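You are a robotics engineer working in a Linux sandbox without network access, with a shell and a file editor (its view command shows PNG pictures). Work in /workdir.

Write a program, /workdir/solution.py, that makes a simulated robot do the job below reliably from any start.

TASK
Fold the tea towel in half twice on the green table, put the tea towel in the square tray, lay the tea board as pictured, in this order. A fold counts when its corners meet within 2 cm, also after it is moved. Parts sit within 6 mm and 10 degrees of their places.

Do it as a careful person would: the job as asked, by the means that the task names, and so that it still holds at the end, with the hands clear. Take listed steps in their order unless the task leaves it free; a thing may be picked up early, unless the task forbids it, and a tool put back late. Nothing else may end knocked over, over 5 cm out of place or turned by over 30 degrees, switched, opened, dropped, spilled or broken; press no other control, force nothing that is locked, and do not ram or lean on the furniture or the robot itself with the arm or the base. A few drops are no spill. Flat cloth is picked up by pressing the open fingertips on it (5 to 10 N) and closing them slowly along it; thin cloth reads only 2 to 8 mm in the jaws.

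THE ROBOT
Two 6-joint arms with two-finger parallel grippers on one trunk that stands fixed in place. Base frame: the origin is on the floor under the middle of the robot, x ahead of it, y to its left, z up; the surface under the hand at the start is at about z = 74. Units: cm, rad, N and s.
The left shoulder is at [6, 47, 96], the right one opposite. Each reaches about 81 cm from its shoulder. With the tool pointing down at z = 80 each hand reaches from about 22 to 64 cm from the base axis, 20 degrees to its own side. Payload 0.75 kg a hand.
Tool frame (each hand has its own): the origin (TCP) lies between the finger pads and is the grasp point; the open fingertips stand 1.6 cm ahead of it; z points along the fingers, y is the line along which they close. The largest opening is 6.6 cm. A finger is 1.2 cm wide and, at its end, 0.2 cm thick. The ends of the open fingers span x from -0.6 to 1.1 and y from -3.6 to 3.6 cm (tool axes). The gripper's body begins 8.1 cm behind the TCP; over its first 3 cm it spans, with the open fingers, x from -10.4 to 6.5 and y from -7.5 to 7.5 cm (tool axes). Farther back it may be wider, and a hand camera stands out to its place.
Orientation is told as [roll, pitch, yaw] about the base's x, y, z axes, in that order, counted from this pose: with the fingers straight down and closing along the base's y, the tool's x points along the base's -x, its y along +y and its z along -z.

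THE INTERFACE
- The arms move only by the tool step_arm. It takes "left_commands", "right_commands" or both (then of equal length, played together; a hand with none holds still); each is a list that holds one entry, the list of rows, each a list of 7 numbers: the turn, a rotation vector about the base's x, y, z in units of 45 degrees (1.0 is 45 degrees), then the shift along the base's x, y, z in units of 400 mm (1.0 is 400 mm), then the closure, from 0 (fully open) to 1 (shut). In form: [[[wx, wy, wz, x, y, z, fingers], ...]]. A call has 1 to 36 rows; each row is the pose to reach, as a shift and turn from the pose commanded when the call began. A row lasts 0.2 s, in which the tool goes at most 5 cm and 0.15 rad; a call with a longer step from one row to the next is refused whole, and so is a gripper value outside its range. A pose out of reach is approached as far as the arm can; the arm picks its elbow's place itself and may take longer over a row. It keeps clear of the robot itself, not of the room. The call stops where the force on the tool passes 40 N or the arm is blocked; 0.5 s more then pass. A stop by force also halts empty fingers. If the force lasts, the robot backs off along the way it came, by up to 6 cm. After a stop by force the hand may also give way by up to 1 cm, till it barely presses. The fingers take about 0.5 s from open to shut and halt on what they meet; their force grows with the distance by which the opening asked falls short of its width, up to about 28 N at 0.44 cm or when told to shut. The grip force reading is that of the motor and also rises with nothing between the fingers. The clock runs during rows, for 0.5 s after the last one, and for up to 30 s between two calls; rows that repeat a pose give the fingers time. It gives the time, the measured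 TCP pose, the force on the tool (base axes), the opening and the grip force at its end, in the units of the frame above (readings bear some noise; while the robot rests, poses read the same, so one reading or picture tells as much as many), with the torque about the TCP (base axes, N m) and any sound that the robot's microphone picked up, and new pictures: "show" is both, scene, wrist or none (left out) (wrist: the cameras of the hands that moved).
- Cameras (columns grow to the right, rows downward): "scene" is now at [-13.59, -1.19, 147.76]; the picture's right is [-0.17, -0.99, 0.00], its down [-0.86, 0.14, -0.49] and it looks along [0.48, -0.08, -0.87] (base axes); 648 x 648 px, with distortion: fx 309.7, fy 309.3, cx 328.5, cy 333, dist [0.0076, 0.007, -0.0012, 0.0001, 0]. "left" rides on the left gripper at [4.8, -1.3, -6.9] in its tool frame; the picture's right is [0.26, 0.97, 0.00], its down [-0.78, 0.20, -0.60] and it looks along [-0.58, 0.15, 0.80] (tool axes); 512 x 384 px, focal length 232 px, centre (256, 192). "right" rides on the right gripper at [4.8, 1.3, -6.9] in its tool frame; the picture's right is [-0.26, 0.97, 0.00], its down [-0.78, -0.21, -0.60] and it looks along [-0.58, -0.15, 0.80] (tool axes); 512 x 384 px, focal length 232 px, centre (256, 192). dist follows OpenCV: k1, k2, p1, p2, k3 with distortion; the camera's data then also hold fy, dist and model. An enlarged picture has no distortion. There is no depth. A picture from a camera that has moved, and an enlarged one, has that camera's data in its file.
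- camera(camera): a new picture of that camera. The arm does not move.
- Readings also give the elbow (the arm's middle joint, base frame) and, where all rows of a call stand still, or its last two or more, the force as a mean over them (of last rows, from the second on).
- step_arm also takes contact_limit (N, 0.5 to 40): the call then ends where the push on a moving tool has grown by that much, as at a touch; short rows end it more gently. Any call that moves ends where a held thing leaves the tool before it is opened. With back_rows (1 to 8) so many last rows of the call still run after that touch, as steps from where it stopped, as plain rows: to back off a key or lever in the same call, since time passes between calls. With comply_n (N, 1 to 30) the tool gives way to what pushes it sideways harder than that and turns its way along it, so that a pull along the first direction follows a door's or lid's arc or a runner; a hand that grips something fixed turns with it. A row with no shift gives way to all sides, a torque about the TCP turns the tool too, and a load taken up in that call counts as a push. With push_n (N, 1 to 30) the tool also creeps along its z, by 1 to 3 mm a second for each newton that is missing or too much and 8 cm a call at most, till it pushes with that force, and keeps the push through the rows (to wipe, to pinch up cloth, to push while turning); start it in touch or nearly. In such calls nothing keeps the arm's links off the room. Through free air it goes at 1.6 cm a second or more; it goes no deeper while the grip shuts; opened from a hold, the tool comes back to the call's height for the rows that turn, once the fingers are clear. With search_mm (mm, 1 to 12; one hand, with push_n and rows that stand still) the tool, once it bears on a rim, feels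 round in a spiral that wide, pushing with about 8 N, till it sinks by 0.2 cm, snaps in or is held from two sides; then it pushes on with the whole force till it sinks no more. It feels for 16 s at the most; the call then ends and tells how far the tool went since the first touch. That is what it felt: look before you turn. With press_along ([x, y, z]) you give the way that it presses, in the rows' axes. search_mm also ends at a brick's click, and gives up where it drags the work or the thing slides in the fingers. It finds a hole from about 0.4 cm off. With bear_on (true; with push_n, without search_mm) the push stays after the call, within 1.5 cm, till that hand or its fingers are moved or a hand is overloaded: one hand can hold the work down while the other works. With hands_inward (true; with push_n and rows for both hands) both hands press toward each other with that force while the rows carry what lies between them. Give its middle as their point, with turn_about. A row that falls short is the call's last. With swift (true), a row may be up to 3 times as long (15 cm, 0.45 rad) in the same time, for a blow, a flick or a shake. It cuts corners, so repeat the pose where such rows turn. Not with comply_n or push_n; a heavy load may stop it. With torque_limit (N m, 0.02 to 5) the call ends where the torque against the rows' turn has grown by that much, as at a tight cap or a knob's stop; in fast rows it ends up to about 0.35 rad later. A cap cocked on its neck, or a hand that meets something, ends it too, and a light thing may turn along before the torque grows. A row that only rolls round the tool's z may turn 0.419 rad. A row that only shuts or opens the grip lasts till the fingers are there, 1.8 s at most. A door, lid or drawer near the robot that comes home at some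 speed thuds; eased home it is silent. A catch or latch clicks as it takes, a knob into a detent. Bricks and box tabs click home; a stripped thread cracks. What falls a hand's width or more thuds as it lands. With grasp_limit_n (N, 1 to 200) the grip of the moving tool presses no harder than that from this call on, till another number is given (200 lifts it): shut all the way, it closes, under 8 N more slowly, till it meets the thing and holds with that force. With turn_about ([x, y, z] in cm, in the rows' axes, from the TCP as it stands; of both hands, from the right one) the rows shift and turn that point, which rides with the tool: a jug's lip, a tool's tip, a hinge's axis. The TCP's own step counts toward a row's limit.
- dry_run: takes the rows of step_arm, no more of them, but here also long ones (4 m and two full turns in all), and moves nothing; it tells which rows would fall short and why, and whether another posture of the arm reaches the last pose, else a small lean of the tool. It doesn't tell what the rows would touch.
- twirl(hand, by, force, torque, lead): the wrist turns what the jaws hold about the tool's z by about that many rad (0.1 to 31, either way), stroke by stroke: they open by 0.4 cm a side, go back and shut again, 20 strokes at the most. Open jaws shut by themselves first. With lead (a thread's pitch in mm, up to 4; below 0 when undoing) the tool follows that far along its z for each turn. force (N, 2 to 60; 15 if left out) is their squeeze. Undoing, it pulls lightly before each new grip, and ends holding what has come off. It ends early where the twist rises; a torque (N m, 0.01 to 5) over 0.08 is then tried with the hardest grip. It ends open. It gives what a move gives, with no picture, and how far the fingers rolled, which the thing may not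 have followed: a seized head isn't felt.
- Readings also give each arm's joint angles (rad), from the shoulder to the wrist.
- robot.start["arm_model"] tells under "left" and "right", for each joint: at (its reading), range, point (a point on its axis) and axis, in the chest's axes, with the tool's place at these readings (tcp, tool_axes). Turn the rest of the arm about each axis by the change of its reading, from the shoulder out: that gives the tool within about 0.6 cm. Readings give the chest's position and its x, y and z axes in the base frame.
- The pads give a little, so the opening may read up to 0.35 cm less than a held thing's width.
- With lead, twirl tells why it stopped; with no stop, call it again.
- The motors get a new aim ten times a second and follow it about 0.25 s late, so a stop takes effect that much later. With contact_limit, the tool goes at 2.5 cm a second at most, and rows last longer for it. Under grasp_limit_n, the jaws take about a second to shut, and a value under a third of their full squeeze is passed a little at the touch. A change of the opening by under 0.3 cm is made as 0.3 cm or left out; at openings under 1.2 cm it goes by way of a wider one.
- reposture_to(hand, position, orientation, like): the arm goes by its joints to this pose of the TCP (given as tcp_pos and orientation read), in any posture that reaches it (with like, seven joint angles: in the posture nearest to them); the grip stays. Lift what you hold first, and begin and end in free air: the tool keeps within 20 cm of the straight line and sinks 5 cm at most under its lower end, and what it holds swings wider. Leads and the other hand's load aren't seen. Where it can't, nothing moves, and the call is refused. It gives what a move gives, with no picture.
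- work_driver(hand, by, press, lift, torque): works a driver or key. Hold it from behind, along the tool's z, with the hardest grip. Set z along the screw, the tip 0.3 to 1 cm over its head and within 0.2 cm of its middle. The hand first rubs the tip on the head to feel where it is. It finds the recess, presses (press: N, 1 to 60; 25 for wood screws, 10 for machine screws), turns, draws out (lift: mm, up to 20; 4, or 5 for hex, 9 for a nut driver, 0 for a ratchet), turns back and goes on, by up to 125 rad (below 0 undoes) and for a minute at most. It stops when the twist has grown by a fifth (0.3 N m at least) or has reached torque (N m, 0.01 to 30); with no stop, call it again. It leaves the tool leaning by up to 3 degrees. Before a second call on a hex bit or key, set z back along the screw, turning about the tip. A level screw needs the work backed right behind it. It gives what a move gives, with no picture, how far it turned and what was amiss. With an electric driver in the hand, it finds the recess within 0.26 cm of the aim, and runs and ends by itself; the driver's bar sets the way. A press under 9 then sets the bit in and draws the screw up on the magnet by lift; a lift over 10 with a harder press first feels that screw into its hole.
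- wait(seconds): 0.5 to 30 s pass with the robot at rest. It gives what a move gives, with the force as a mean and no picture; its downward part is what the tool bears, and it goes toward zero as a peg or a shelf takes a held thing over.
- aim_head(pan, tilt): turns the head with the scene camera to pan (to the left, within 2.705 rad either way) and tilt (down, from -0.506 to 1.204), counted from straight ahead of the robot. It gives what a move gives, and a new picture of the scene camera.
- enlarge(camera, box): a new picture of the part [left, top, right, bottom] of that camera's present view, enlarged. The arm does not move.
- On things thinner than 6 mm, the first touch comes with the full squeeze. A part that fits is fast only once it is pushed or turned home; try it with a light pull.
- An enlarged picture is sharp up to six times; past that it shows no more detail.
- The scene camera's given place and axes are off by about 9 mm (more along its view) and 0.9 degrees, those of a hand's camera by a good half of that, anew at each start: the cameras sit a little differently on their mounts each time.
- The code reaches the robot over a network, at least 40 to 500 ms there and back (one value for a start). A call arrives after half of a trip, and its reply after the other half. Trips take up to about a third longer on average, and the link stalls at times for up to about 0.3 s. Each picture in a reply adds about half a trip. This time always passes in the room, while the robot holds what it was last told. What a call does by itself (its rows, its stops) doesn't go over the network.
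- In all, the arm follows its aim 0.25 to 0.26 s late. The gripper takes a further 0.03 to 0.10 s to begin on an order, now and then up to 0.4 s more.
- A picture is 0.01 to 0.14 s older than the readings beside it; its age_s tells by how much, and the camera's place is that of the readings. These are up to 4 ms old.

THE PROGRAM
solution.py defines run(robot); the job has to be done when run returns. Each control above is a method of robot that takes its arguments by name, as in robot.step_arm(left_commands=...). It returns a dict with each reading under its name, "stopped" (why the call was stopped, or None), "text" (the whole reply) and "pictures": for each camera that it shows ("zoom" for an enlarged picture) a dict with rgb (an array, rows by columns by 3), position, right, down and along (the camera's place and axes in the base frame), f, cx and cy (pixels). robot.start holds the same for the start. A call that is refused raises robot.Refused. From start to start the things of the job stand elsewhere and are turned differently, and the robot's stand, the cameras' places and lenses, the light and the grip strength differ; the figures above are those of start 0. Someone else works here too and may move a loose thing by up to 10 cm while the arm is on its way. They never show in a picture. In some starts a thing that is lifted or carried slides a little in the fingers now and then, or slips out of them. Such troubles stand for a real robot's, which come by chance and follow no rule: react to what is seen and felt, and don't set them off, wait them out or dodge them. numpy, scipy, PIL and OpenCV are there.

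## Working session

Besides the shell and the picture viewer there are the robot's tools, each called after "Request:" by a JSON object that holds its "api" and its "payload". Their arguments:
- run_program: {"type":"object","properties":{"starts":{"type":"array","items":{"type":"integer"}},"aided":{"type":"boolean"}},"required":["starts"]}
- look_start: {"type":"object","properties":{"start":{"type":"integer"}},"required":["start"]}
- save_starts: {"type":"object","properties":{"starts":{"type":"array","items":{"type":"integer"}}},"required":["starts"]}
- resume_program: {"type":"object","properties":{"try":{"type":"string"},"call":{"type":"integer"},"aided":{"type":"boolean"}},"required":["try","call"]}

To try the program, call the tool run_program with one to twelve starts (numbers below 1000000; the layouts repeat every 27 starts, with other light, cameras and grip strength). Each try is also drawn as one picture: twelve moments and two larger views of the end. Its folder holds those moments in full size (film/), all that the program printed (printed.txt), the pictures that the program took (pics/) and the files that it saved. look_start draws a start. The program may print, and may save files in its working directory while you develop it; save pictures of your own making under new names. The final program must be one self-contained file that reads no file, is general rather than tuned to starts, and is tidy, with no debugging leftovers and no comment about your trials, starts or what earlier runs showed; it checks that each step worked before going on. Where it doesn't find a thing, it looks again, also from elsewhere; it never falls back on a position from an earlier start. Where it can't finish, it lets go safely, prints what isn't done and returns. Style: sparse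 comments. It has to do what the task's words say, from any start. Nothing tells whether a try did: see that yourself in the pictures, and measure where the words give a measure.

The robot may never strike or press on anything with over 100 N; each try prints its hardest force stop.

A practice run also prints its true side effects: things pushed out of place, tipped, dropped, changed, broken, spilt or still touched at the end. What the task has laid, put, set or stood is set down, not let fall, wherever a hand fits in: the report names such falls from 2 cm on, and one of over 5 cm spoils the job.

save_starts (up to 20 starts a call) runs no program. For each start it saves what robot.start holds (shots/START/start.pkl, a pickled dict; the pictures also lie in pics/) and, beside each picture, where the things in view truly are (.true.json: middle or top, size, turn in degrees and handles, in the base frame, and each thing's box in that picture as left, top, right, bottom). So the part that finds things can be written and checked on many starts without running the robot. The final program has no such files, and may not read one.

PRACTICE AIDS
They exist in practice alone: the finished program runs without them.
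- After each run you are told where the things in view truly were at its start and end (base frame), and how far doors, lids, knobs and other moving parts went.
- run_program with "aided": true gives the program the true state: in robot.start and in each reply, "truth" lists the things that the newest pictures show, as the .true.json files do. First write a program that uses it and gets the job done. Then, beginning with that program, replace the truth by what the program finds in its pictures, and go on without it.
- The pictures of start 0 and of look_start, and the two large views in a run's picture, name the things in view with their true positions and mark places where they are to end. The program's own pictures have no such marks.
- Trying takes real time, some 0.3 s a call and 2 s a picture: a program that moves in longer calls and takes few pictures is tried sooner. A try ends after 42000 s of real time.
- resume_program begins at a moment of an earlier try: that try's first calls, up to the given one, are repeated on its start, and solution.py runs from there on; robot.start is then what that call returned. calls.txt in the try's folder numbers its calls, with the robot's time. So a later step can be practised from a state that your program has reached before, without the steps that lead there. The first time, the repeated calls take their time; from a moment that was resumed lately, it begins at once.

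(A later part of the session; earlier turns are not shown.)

View /workdir/pics/a.png

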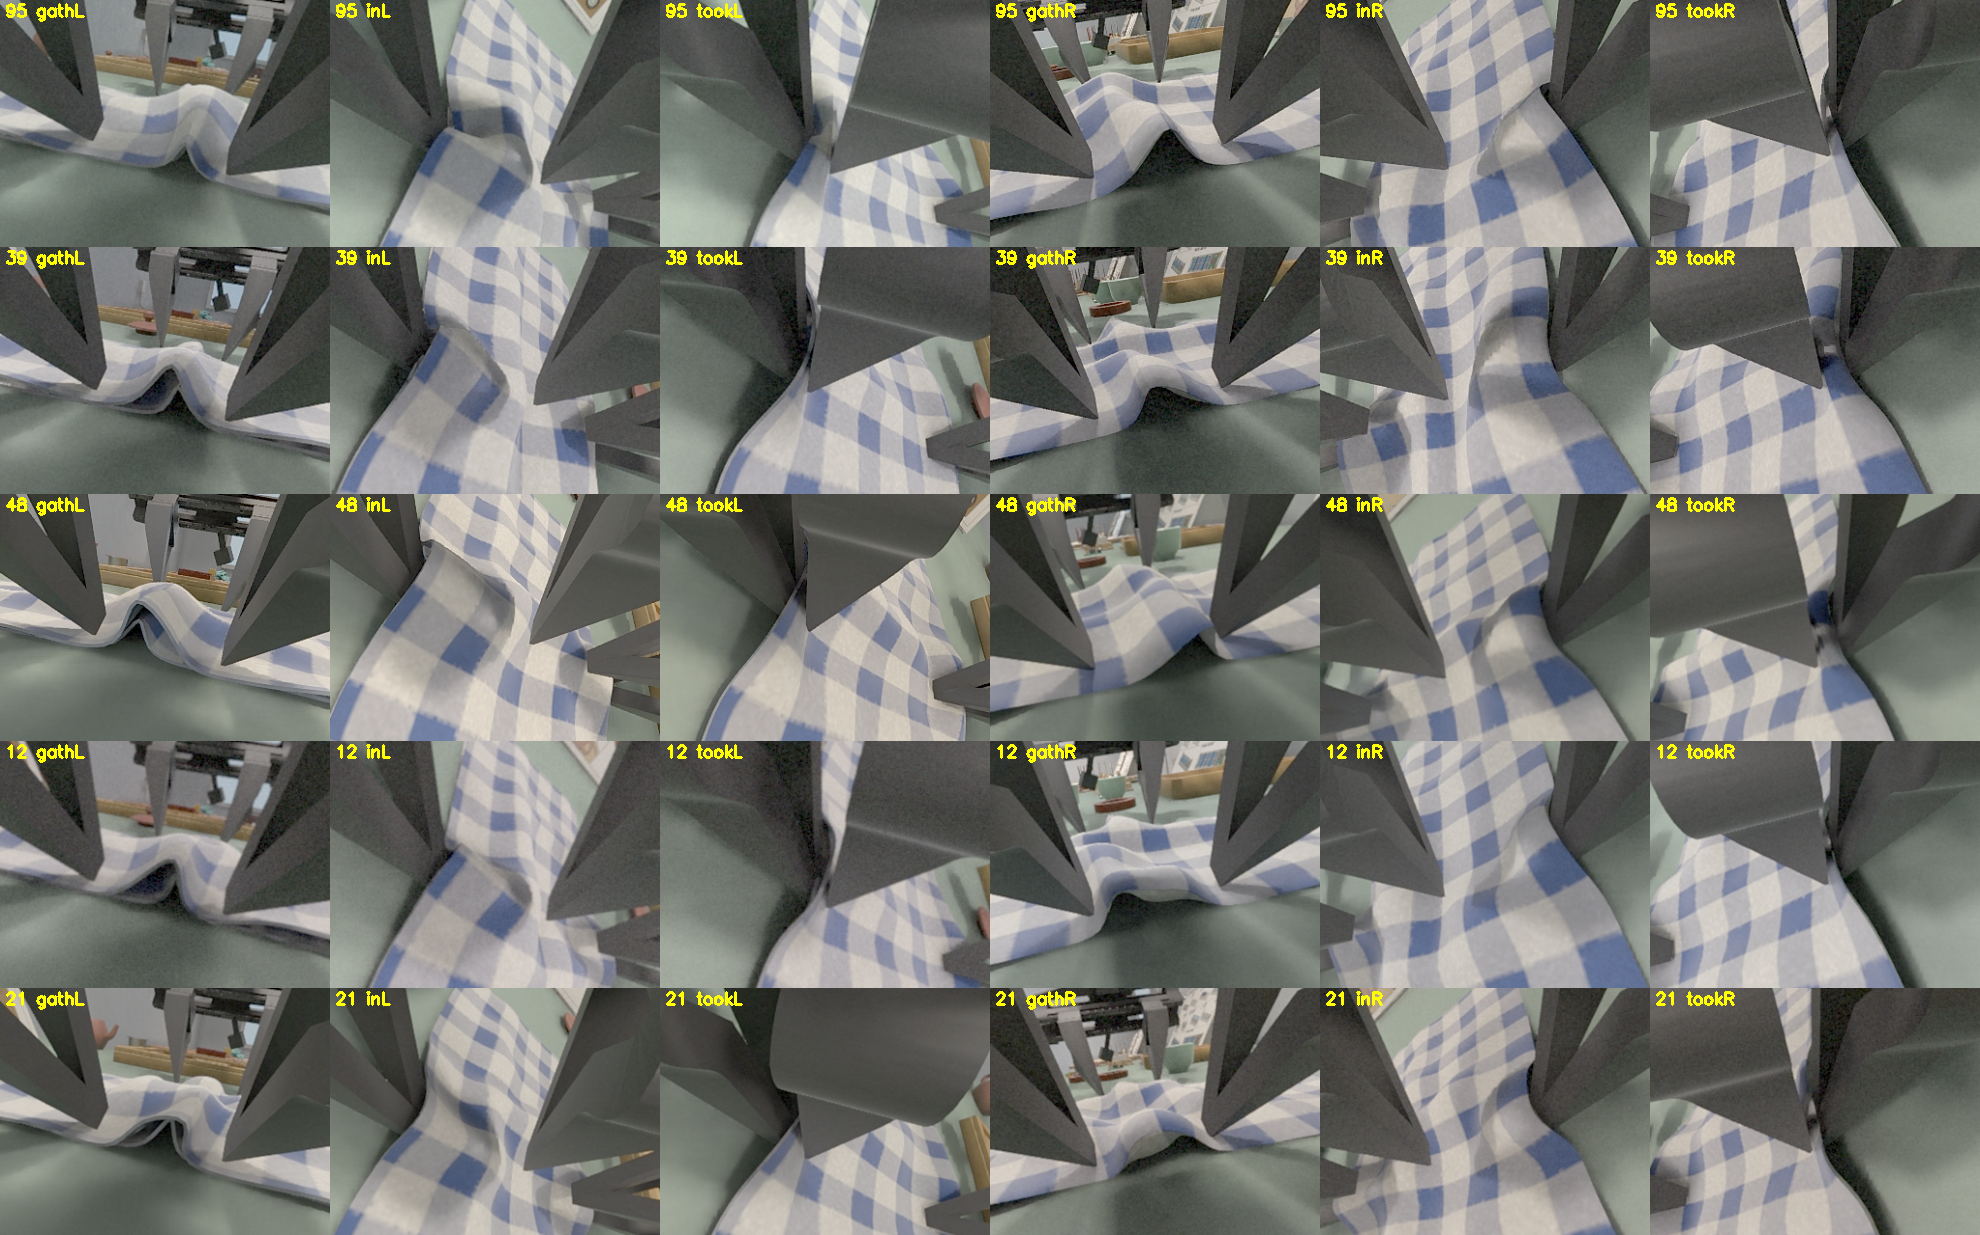

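```bash
cd /workdir && sed -n 330,461p src/a_core.py; cat exp/t3.py; cat ed.py; sed -n 1,175p src/d_scene.py
```

```text
    def opening(self, hand):
        return self.reading[hand + "_opening"]

    def true_camera(self, camera, view, errors=None):
        """Where a camera really is, given the place that came with its picture."""
        if camera == "scene":
            errors = self.head_errors if errors is None else errors
            return view.position + errors[3:], turn(errors[:3]) @ view.axes
        errors = self.errors[camera] if errors is None else errors
        offset, turned = self.mount[camera]
        axes = view.axes @ turned.T
        position, axes = true_pose(camera, view.position - axes @ offset, axes, errors)
        return position + axes @ (offset + errors[9:12]), axes @ turned @ turn(errors[6:9])

    def calibrated(self, camera, view):
        return view.placed(*self.true_camera(camera, view), self.green[camera])

    def camera_now(self, camera):
        lens = self.lens[camera]
        if camera != "scene":
            position, axes = self.read_pose(camera)
            lens = lens.placed(position + axes @ self.mount[camera][0], axes @ self.mount[camera][1])
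        return self.calibrated(camera, lens)

    def aim_head(self, pan, tilt):
        self.reading = self.robot.aim_head(pan=pan, tilt=tilt)
        self.lens["scene"] = View.of(self.reading["pictures"]["scene"])

    def raw_look(self, camera, points, margin=0.0):
        """A picture enlarged on some points, with a margin in cm round them."""
        lens = self.camera_now(camera)
        size = np.array(lens.rgb.shape[1::-1])
        points = np.reshape(points, (-1, 3))
        pixels, pad = lens.project(points), margin * lens.pixels_per_cm(points)[:, None]
        low, high = (pixels - pad).min(0), (pixels + pad).max(0)
        box = size * np.clip(np.max((high - low) / size), 1 / 6, 1)
        if box[0] > 0.9 * size[0] and camera != "scene":
            return View.of(self.robot.camera(camera=camera)["pictures"][camera])
        corner = np.clip((low + high - box) / 2, 0, size - box)
        reply = self.robot.enlarge(camera=camera, box=[int(v) for v in (*corner, *(corner + box))])
        return View.of(reply["pictures"]["zoom"])

    def look(self, camera, points, margin=0.0):
        return self.calibrated(camera, self.raw_look(camera, points, margin))

    def raw_panorama(self):
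        """The whole work area as one sharp picture of the scene camera."""
        tiles = [self.raw_look("scene", at([[21, y + 19], [21, y - 19], [96, y]], TABLE), 2) for y in (-44, -6, 32)]
        f = max(tile.f for tile in tiles)
        lows = [-tile.centre * f / tile.f for tile in tiles]
        highs = [low + np.array(tile.rgb.shape[1::-1]) * f / tile.f for low, tile in zip(lows, tiles)]
        origin = np.min(lows, 0)
        size = tuple((np.max(highs, 0) - origin).astype(int).tolist())
        canvas = np.zeros((size[1], size[0], 3), np.uint8)
        for tile, low in zip(tiles, lows):
            affine = np.c_[np.eye(2) * f / tile.f, low - origin]
            covered = cv2.warpAffine(np.full(tile.rgb.shape[:2], 255, np.uint8), affine, size) == 255
            canvas[covered] = cv2.warpAffine(tile.rgb, affine, size)[covered]
        return View(canvas, f, -origin, tiles[0].position, tiles[0].axes)

    def joints(self, hand):
        return inverse(hand, *self.read_pose(hand))

    def play(self, tracks, **options):
        """Run rows of true (position, axes, closure) for one or both hands; tells why it stopped."""
        before = {hand: self.joints(hand) for hand in tracks}
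        aims, ends = {}, {}
        for hand, rows in tracks.items():
            q = before[hand]
            slack = np.clip(q - sag(q) - self.aim[hand], -friction(q), friction(q))
            aims[hand] = [(*forward(hand, q - slack - sag(q)), self.closure[hand])]
            for position, axes, closure in rows:
                last, q = q, inverse(hand, *nominal_pose(hand, position, axes, self.errors[hand]))
                slack = np.clip(slack - 8 * wrap(q - last), -friction(q), friction(q))
                aims[hand].append((*forward(hand, q - slack - sag(q)), closure))
            ends[hand] = q, slack
        stopped = self.send(within_limits(aims), options)
        for hand in tracks:
            q, (end, slack) = self.joints(hand), ends[hand]
            slid = (np.abs(q - before[hand]) > 0.004) & (np.abs(slack) >= friction(end)) | ("push_n" in options)
            self.aim[hand] = q - sag(q) - np.clip(slack + ~slid * (q - end), -friction(q), friction(q))
        return stopped

    def send(self, aims, options):
        for first in range(0, len(next(iter(aims.values()))) - 1, 36):
            commands = {}
            for hand, rows in aims.items():
                (position, axes, _), *rows = rows[first:first + 37]
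                commands[hand + "_commands"] = [[
                    [*(turn_vector(a @ axes.T) / (np.pi / 4)).tolist(), *((p - position) / 40).tolist(),
                     float(np.clip(closure, 0, 1))] for p, a, closure in rows]]
                self.closure[hand] = rows[-1][2]
            self.reading = self.robot.step_arm(**commands, **options)
            if self.reading["stopped"]:
                return self.reading["stopped"]
        return None

    def move(self, goals, speed=4.2, spin=0.125, rows=1, **options):
        """Go through waypoints (position, axes, opening) in straight lines; None keeps a value."""
        state = {}
        for hand in goals:
            position, axes = self.pose(hand)
            state[hand] = np.r_[position, lean_and_yaw(hand, position, axes), self.closure[hand]]
        tracks = {hand: [] for hand in goals}
        for waypoints in zip(*goals.values()):
            ends = {}
            for hand, (position, axes, opening) in zip(goals, waypoints):
                end = ends[hand] = state[hand].copy()
                if position is not None:
                    end[:3] = position
                if axes is not None:
                    end[3:6] = lean_and_yaw(hand, end[:3], axes)
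                if opening is not None:
                    end[6] = 1 - opening / JAW
            count = int(np.ceil(max(rows, *(max(norm((ends[h] - state[h])[:3]) / speed,
                                                norm((ends[h] - state[h])[3:6]) / spin) for h in goals))))
            for hand in goals:
                for s in np.linspace(state[hand], ends[hand], count + 1)[1:]:
                    tracks[hand].append((s[:3], turn([s[3], s[4], 0]) @ tool(s[5]), s[6]))
            state = ends
        return self.play(tracks, **options)

    def go(self, hand, position=None, axes=None, opening=None, **options):
        return self.move({hand: [(position, axes, opening)]}, **options)

    def park(self, hands=HANDS):
        goals = {}
        for hand in hands:
            position = self.position(hand)
            raised = at(position, max(position[2], 92))
            goals[hand] = [(raised, None, None), (PARK[hand], tool(bearing(hand, PARK[hand])), JAW)]
        self.move(goals)
def fingers(rig,h):
    p,a=rig.pose(h); o=rig.opening(h)/2
    return np.round([p+a@(PAD+[0,s*o,0])-[0,0,TABLE] for s in (1,-1)],2).tolist()
def watch_folder(detail=False):
    trace(Folder,'fetch','unpinch','spread_by_one','stretch','trail','put_down','fold_once','fold_again','to_tray','lies_flat')
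    def wrapm(name,after,before=None):
        f=getattr(Folder,name)
        def g(self,*a,**k):
            if before: before(self,*a)
            r=f(self,*a,**k); after(self,r,*a); return r
        setattr(Folder,name,g)
    def after_pinch(self,r,grips,*a):
        log(f'#{self.rig.robot.n} t={self.rig.robot.t} pinch',r,[(h,g.xy,round(np.degrees(g.yaw)),round(np.degrees(g.pitch)),'tip-aim',self.tips(h)-at(g.xy,TABLE),self.rig.opening(h)) for h,g in grips.items()])
    wrapm('pinch',after_pinch)
    def after_plan(self,r,cloth,*a): log('   plan',round(float(next(cloth.pairs())[0]),1),r and r[1:])
    wrapm('plan_spreading',after_plan)
    if detail:
        def mid(self): 
            hs=[h for h in HANDS if self.tips(h)[2]<TABLE+25] or HANDS; return np.mean([self.tips(h) for h in hs],0)
        def sn(self,tag): m=mid(self); snap(self.rig,m[:2],tag,13,max(TABLE,m[2]-6))
        def after_follow(self,r,steps):
            log('      follow',r,[(h,self.tips(h)-[0,0,TABLE],'err',self.rig.position(h)-p[0]) for h,p in steps[-1].items()])
            if len(steps)>1: sn(self,'f')
        wrapm('follow',after_follow)
        wrapm('press',lambda self,r,grips,*a:log('      pressed',[(h,self.tips(h)-at(g.xy,TABLE)) for h,g in grips.items()]))
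    def look(self,points,margin=3.0,floor=TABLE):
        rig=self.rig; view=rig.look("scene",at(points,floor),margin); t=rig.robot.truth.get('tea towel',{})
        n=f's{rig.robot.n:03d}'; cv2.imwrite(n+'.png',view.rgb[...,::-1]); tr=towel_truth(rig) if t else None
        pickle.dump(dict(f=view.f,centre=view.centre,position=view.position,axes=view.axes,green=view.green,corners=tr,floor=floor,ground=np.packbits(self.scene.ground),middle=(np.min(points,0)+np.max(points,0))/2,others=np.packbits(grown(self.scene.pixels_of_things(view),3))),open(n+'.pkl','wb'))
        log(f'#{rig.robot.n} t={rig.robot.t} rt={time.time()-_t0:.0f} SNAP',None if tr is None else np.round(tr-[0,0,TABLE],1).tolist(),'top',t.get('top_z'))
        return Cloth(view,(np.min(points,0)+np.max(points,0))/2,floor,grown(self.scene.pixels_of_things(view),3),self.scene.ground)
    Folder.look=look
def flaws(cl,w,l):
    try: log('   flaws',cl.flaws(w,l),'corners',cl.corners.tolist() and np.round(cl.corners,1).tolist())
    except Trouble as e: log('   flaws',e)
def mism(rig):
    c=towel_truth(rig); return np.round(np.sort(cdist(c,c)[np.triu_indices(4,1)]),1).tolist()
def resume(robot,path,detail=True):
    d=pickle.load(open(path,'rb')); robot,rig,scene=load_state(robot,path); watch_folder(detail)
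    F=Folder.__new__(Folder); F.rig,F.scene,F.porter=rig,scene,Porter(rig,scene); F.place=d['place']; F.home=F.place-2.3*AHEAD; F.zone=within(at(F.place,0.),FOLDING_SIZE,MAP.xy); F.map_room()
    return robot,rig,scene,F
class Ed:
    def __init__(s,p): s.p=p; s.s=open(p).read()
    def rep(s,a,b):
        assert s.s.count(a)==1,(s.s.count(a),a); s.s=s.s.replace(a,b)
    def block(s,start,end,new):
        i=s.s.index(start); j=s.s.index(end,i) if end else len(s.s); s.s=s.s[:i]+new+s.s[j:]
    def save(s): open(s.p,'w').write(s.s)


# ---------------------------------------------------------------- what stands where

TRAY_SIZE = np.array([21.5, 21.5])
TRAY_FLOOR, TRAY_RIM, BOARD_RIM = TABLE + 0.5, TABLE + 3.0, TABLE + 2.2
SQUARE = np.array([[1.0, 1.0], [-1.0, 1.0], [-1.0, -1.0], [1.0, -1.0]]) / 2
FOLDING_SIZE = np.array([36.0, 33.0])
MAP = Grid(*WORK_AREA, 0.4)
OWN_BODY = 82.3 * (MAP.xy[..., 0] < 18.3)


def within(place, size, xy):
    return np.all(np.abs((xy[..., :2] - place[:2]) @ rz(place[2])[:2, :2]) <= size / 2, -1)


def enclosing_box(points):
    """Place (x, y, yaw) and size of the least rectangle round some points, with its shorter side first."""
    centre, size, degrees = cv2.minAreaRect(np.float32(points))
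    return np.append(centre, np.radians(degrees + 90 * (size[0] > size[1]))), np.sort(size)


def wooden_box(view, size):
    grid = Grid(*WORK_AREA, 0.15)
    wood = grown(shrunk(grid.rectify(view, view.tones["wood"], TABLE + 1.3) > 0.5, 1), 1)
    broad = grown(shrunk(ndimage.binary_fill_holes(grown(wood, 3)), 17), 22)
    for part in (wood & broad, wood):
        labels, _ = ndimage.label(grown(part, 3))
        for label in np.flatnonzero(np.bincount(labels[part]) * grid.step ** 2 > 100):
            place, sides = enclosing_box(grid.outline(part & (labels == label)))
            if np.all((sides > size - 1.5) & (sides < size + 3.5)):
                return place
    return None


def towel_patch(view, grid, others, ground, z):
    """The cells that the towel covers: its checks, and the white between them."""
    cloth, blue, navy, lit = (ground & (grid.rectify(view, view.tones[tone] * ~others, z) > 0.5)
                              for tone in ("cloth", "blue", "navy", "lit"))
    checked = np.min([grid.ring_mean(mask, 0, 4.5) for mask in (navy, blue & ~navy & lit, cloth & ~blue)], 0)
    if checked.max() < 0.07:
        return np.zeros(grid.shape, bool)
    speck = 0.25 / grid.step
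    near = grid.distance_to(grown(shrunk(blue, speck), speck)) < 2.2
    labels, _ = ndimage.label(near & shrunk(grown(cloth, speck), speck))
    totals = np.bincount(labels[checked > checked.max() / 2])
    return ndimage.binary_fill_holes(labels == 1 + np.argmax(totals[1:]))


class Scene:
    """The board, the tray, the tea things, the towel and whatever else is in the way, as last seen."""

    def __init__(self, rig, board, view):
        self.rig, self.board, self.tray = rig, board, None
        self.board_box = wooden_box(view, BOARD_SIZE)
        self.loose, self.laid = [], []
        self.study(view)

    def survey(self):
        self.rig.park()
        self.study(self.rig.calibrated("scene", self.rig.raw_panorama()))

    def study(self, view):
        self.view = view
        self.follow_board(wooden_box(view, BOARD_SIZE))
        tray = wooden_box(view, TRAY_SIZE)
        self.tray = self.tray if tray is None else tray
        if self.tray is None:
            raise Trouble("the tray is not in sight")
        self.loose = []
        known = self.spot(view, *WORK_AREA)
        self.ground = self.table_top(view)
        self.towel = towel_patch(view, MAP, known, self.ground, TABLE + 0.3)
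        for place, size, top in ((self.board, BOARD_SIZE, BOARD_RIM), (self.tray, TRAY_SIZE, TRAY_RIM)):
            box = on_board(place, SQUARE * (size + 0.6))
            known |= fill_hull(np.zeros(known.shape, np.uint8), view.project(np.r_[at(box, TABLE), at(box, top)])) > 0
        self.map_clutter(view, known)

    def follow_board(self, box):
        if box is None or self.board_box is None:
            return
        turned = wrap(2 * (box[2] - self.board_box[2])) / 2
        if norm(box[:2] - self.board_box[:2]) > 0.4 or abs(turned) > 0.03:
            motion = np.append(box[:2], turned)
            for thing in self.laid:
                thing.foot = on_board(motion, thing.foot - at(self.board_box, 0.0))
                thing.yaw += turned
            self.board = np.append(on_board(motion, self.board[:2] - self.board_box[:2]), self.board[2] + turned)
            self.board_box = box

    def missing(self, kind):
        return kind.count - sum(thing.kind is kind for thing in self.loose + self.laid)

    def pixels_of_things(self, view):
        pixels = np.zeros(view.rgb.shape[:2], bool)
        for thing in self.laid + self.loose:
            pixels |= silhouette(view, thing) > 0
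        return pixels

    def spot(self, view, low, high):
        """Add the things that a view shows and that are not known yet; gives the pixels of all known ones."""
        known = self.pixels_of_things(view)
        found = [thing for kind in KINDS if self.missing(kind) for thing in find(view, kind, low, high, TABLE)]
        for thing in found:
            thing.proof -= 0.15 * (thing.kind is LID)
        for thing in sorted(found, key=lambda thing: -thing.proof):
            pixels = silhouette(view, thing) > 0
            if thing.proof > 0.6 and self.missing(thing.kind) and known[pixels].mean() < 0.5:
                rim = thing.kind.rims[0][1]
                raised = at(view.on_plane(view.project(thing.foot + rim * UP), DECK + rim), DECK)
                if within(self.board, BOARD_SIZE, raised):
                    thing.foot = raised
                self.loose.append(thing)
                known |= pixels
        return grown(known, 3)

    def table_top(self, view):
        green = shrunk(MAP.rectify(view, view.tones["green"] * view.tones["lit"], TABLE) > 0.5, 2)
        labels, _ = ndimage.label(green)
        green &= np.bincount(labels[green], minlength=labels.max() + 1)[labels] > 300
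        top = np.argwhere(grown(green, 2) | within(self.board, BOARD_SIZE, MAP.xy))[:, ::-1]
        return fill_hull(np.zeros(MAP.shape, np.uint8), top) > 0

    def front_edge(self, y):
        column = MAP.index([0, y])[1]
        return MAP.xy[np.argmax(self.ground[:, column]), column, 0]

    def map_clutter(self, view, known):
        """The heights of unknown things, as far as their silhouettes allow."""
        strange = np.float32(grown(shrunk((view.tones["green"] == 0) & ~known, 2), 2))
        column = shrunk(self.ground, 3) & (MAP.rectify(view, view.tones["seen"], TABLE) > 0.5)
        rise = np.zeros(MAP.shape)
        for height in np.arange(0.3, 16):
            column &= MAP.rectify(view, 1 - strange, TABLE + height) < 0.5
            rise += column
        self.clutter = TABLE + np.where(grown(self.towel, 2), 0, np.where(rise > 15, 30, np.minimum(rise, 8)))

    def floor(self, xy):
        if within(self.board, BOARD_SIZE, xy):
            return DECK
        return TRAY_FLOOR if within(self.tray, TRAY_SIZE, xy) else TABLE

    def heights(self, without=(), towel=4.0):
        heights = TABLE + self.towel * np.minimum(0.5 + MAP.distance_to(~self.towel), towel)
        heights = np.max([heights, self.clutter, OWN_BODY], 0)
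        for place, size, rim, floor in ((self.board, BOARD_SIZE, BOARD_RIM, DECK),
                                        (self.tray, TRAY_SIZE, TRAY_RIM, TRAY_FLOOR)):
            level = np.where(within(place, size - 1.8, MAP.xy), floor, rim)
            heights = np.maximum(heights, level * within(place, size, MAP.xy))
        for thing in self.loose + self.laid:
            if thing not in without:
                heights = np.maximum(heights, np.maximum(body_heights(thing), limb_heights(thing)))
        return heights

    def folding_place(self):
        """The middle of the patch of table that suits both hands best and needs the least clearing."""
        window = tuple(int(side / MAP.step) | 1 for side in FOLDING_SIZE[::-1])
        blocked = (self.heights(self.loose, towel=0) > TABLE) | ~self.ground
        cost = 300 * (1 - cv2.blur(np.float32(~blocked), window, borderType=cv2.BORDER_CONSTANT))
        cost += 0.2 * np.abs(MAP.xy[..., 0] - 44) + 0.1 * np.abs(MAP.xy[..., 1])
        for thing in self.loose:
            cost += 0.5 * within(at(thing.foot, 0.0), FOLDING_SIZE + 2 * thing.kind.span, MAP.xy)
        return MAP.peak(-cv2.GaussianBlur(cost, (0, 0), 1.5))


def body_heights(thing):
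    radii, heights = np.array(thing.kind.outline[::-1]).T
    widest = np.argmax(radii) + 1
    distance = norm(MAP.xy - thing.foot[:2])
    return (thing.foot[2] + np.interp(distance, radii[:widest], heights[:widest])) * (distance < radii.max())


def limb_heights(thing):
    limbs = thing.kind is POT and within(np.append(thing.foot[:2], thing.yaw), np.array([13.0, 1.2]), MAP.xy)
    return (thing.foot[2] + 5.3) * limbs * np.ones(MAP.shape)
```

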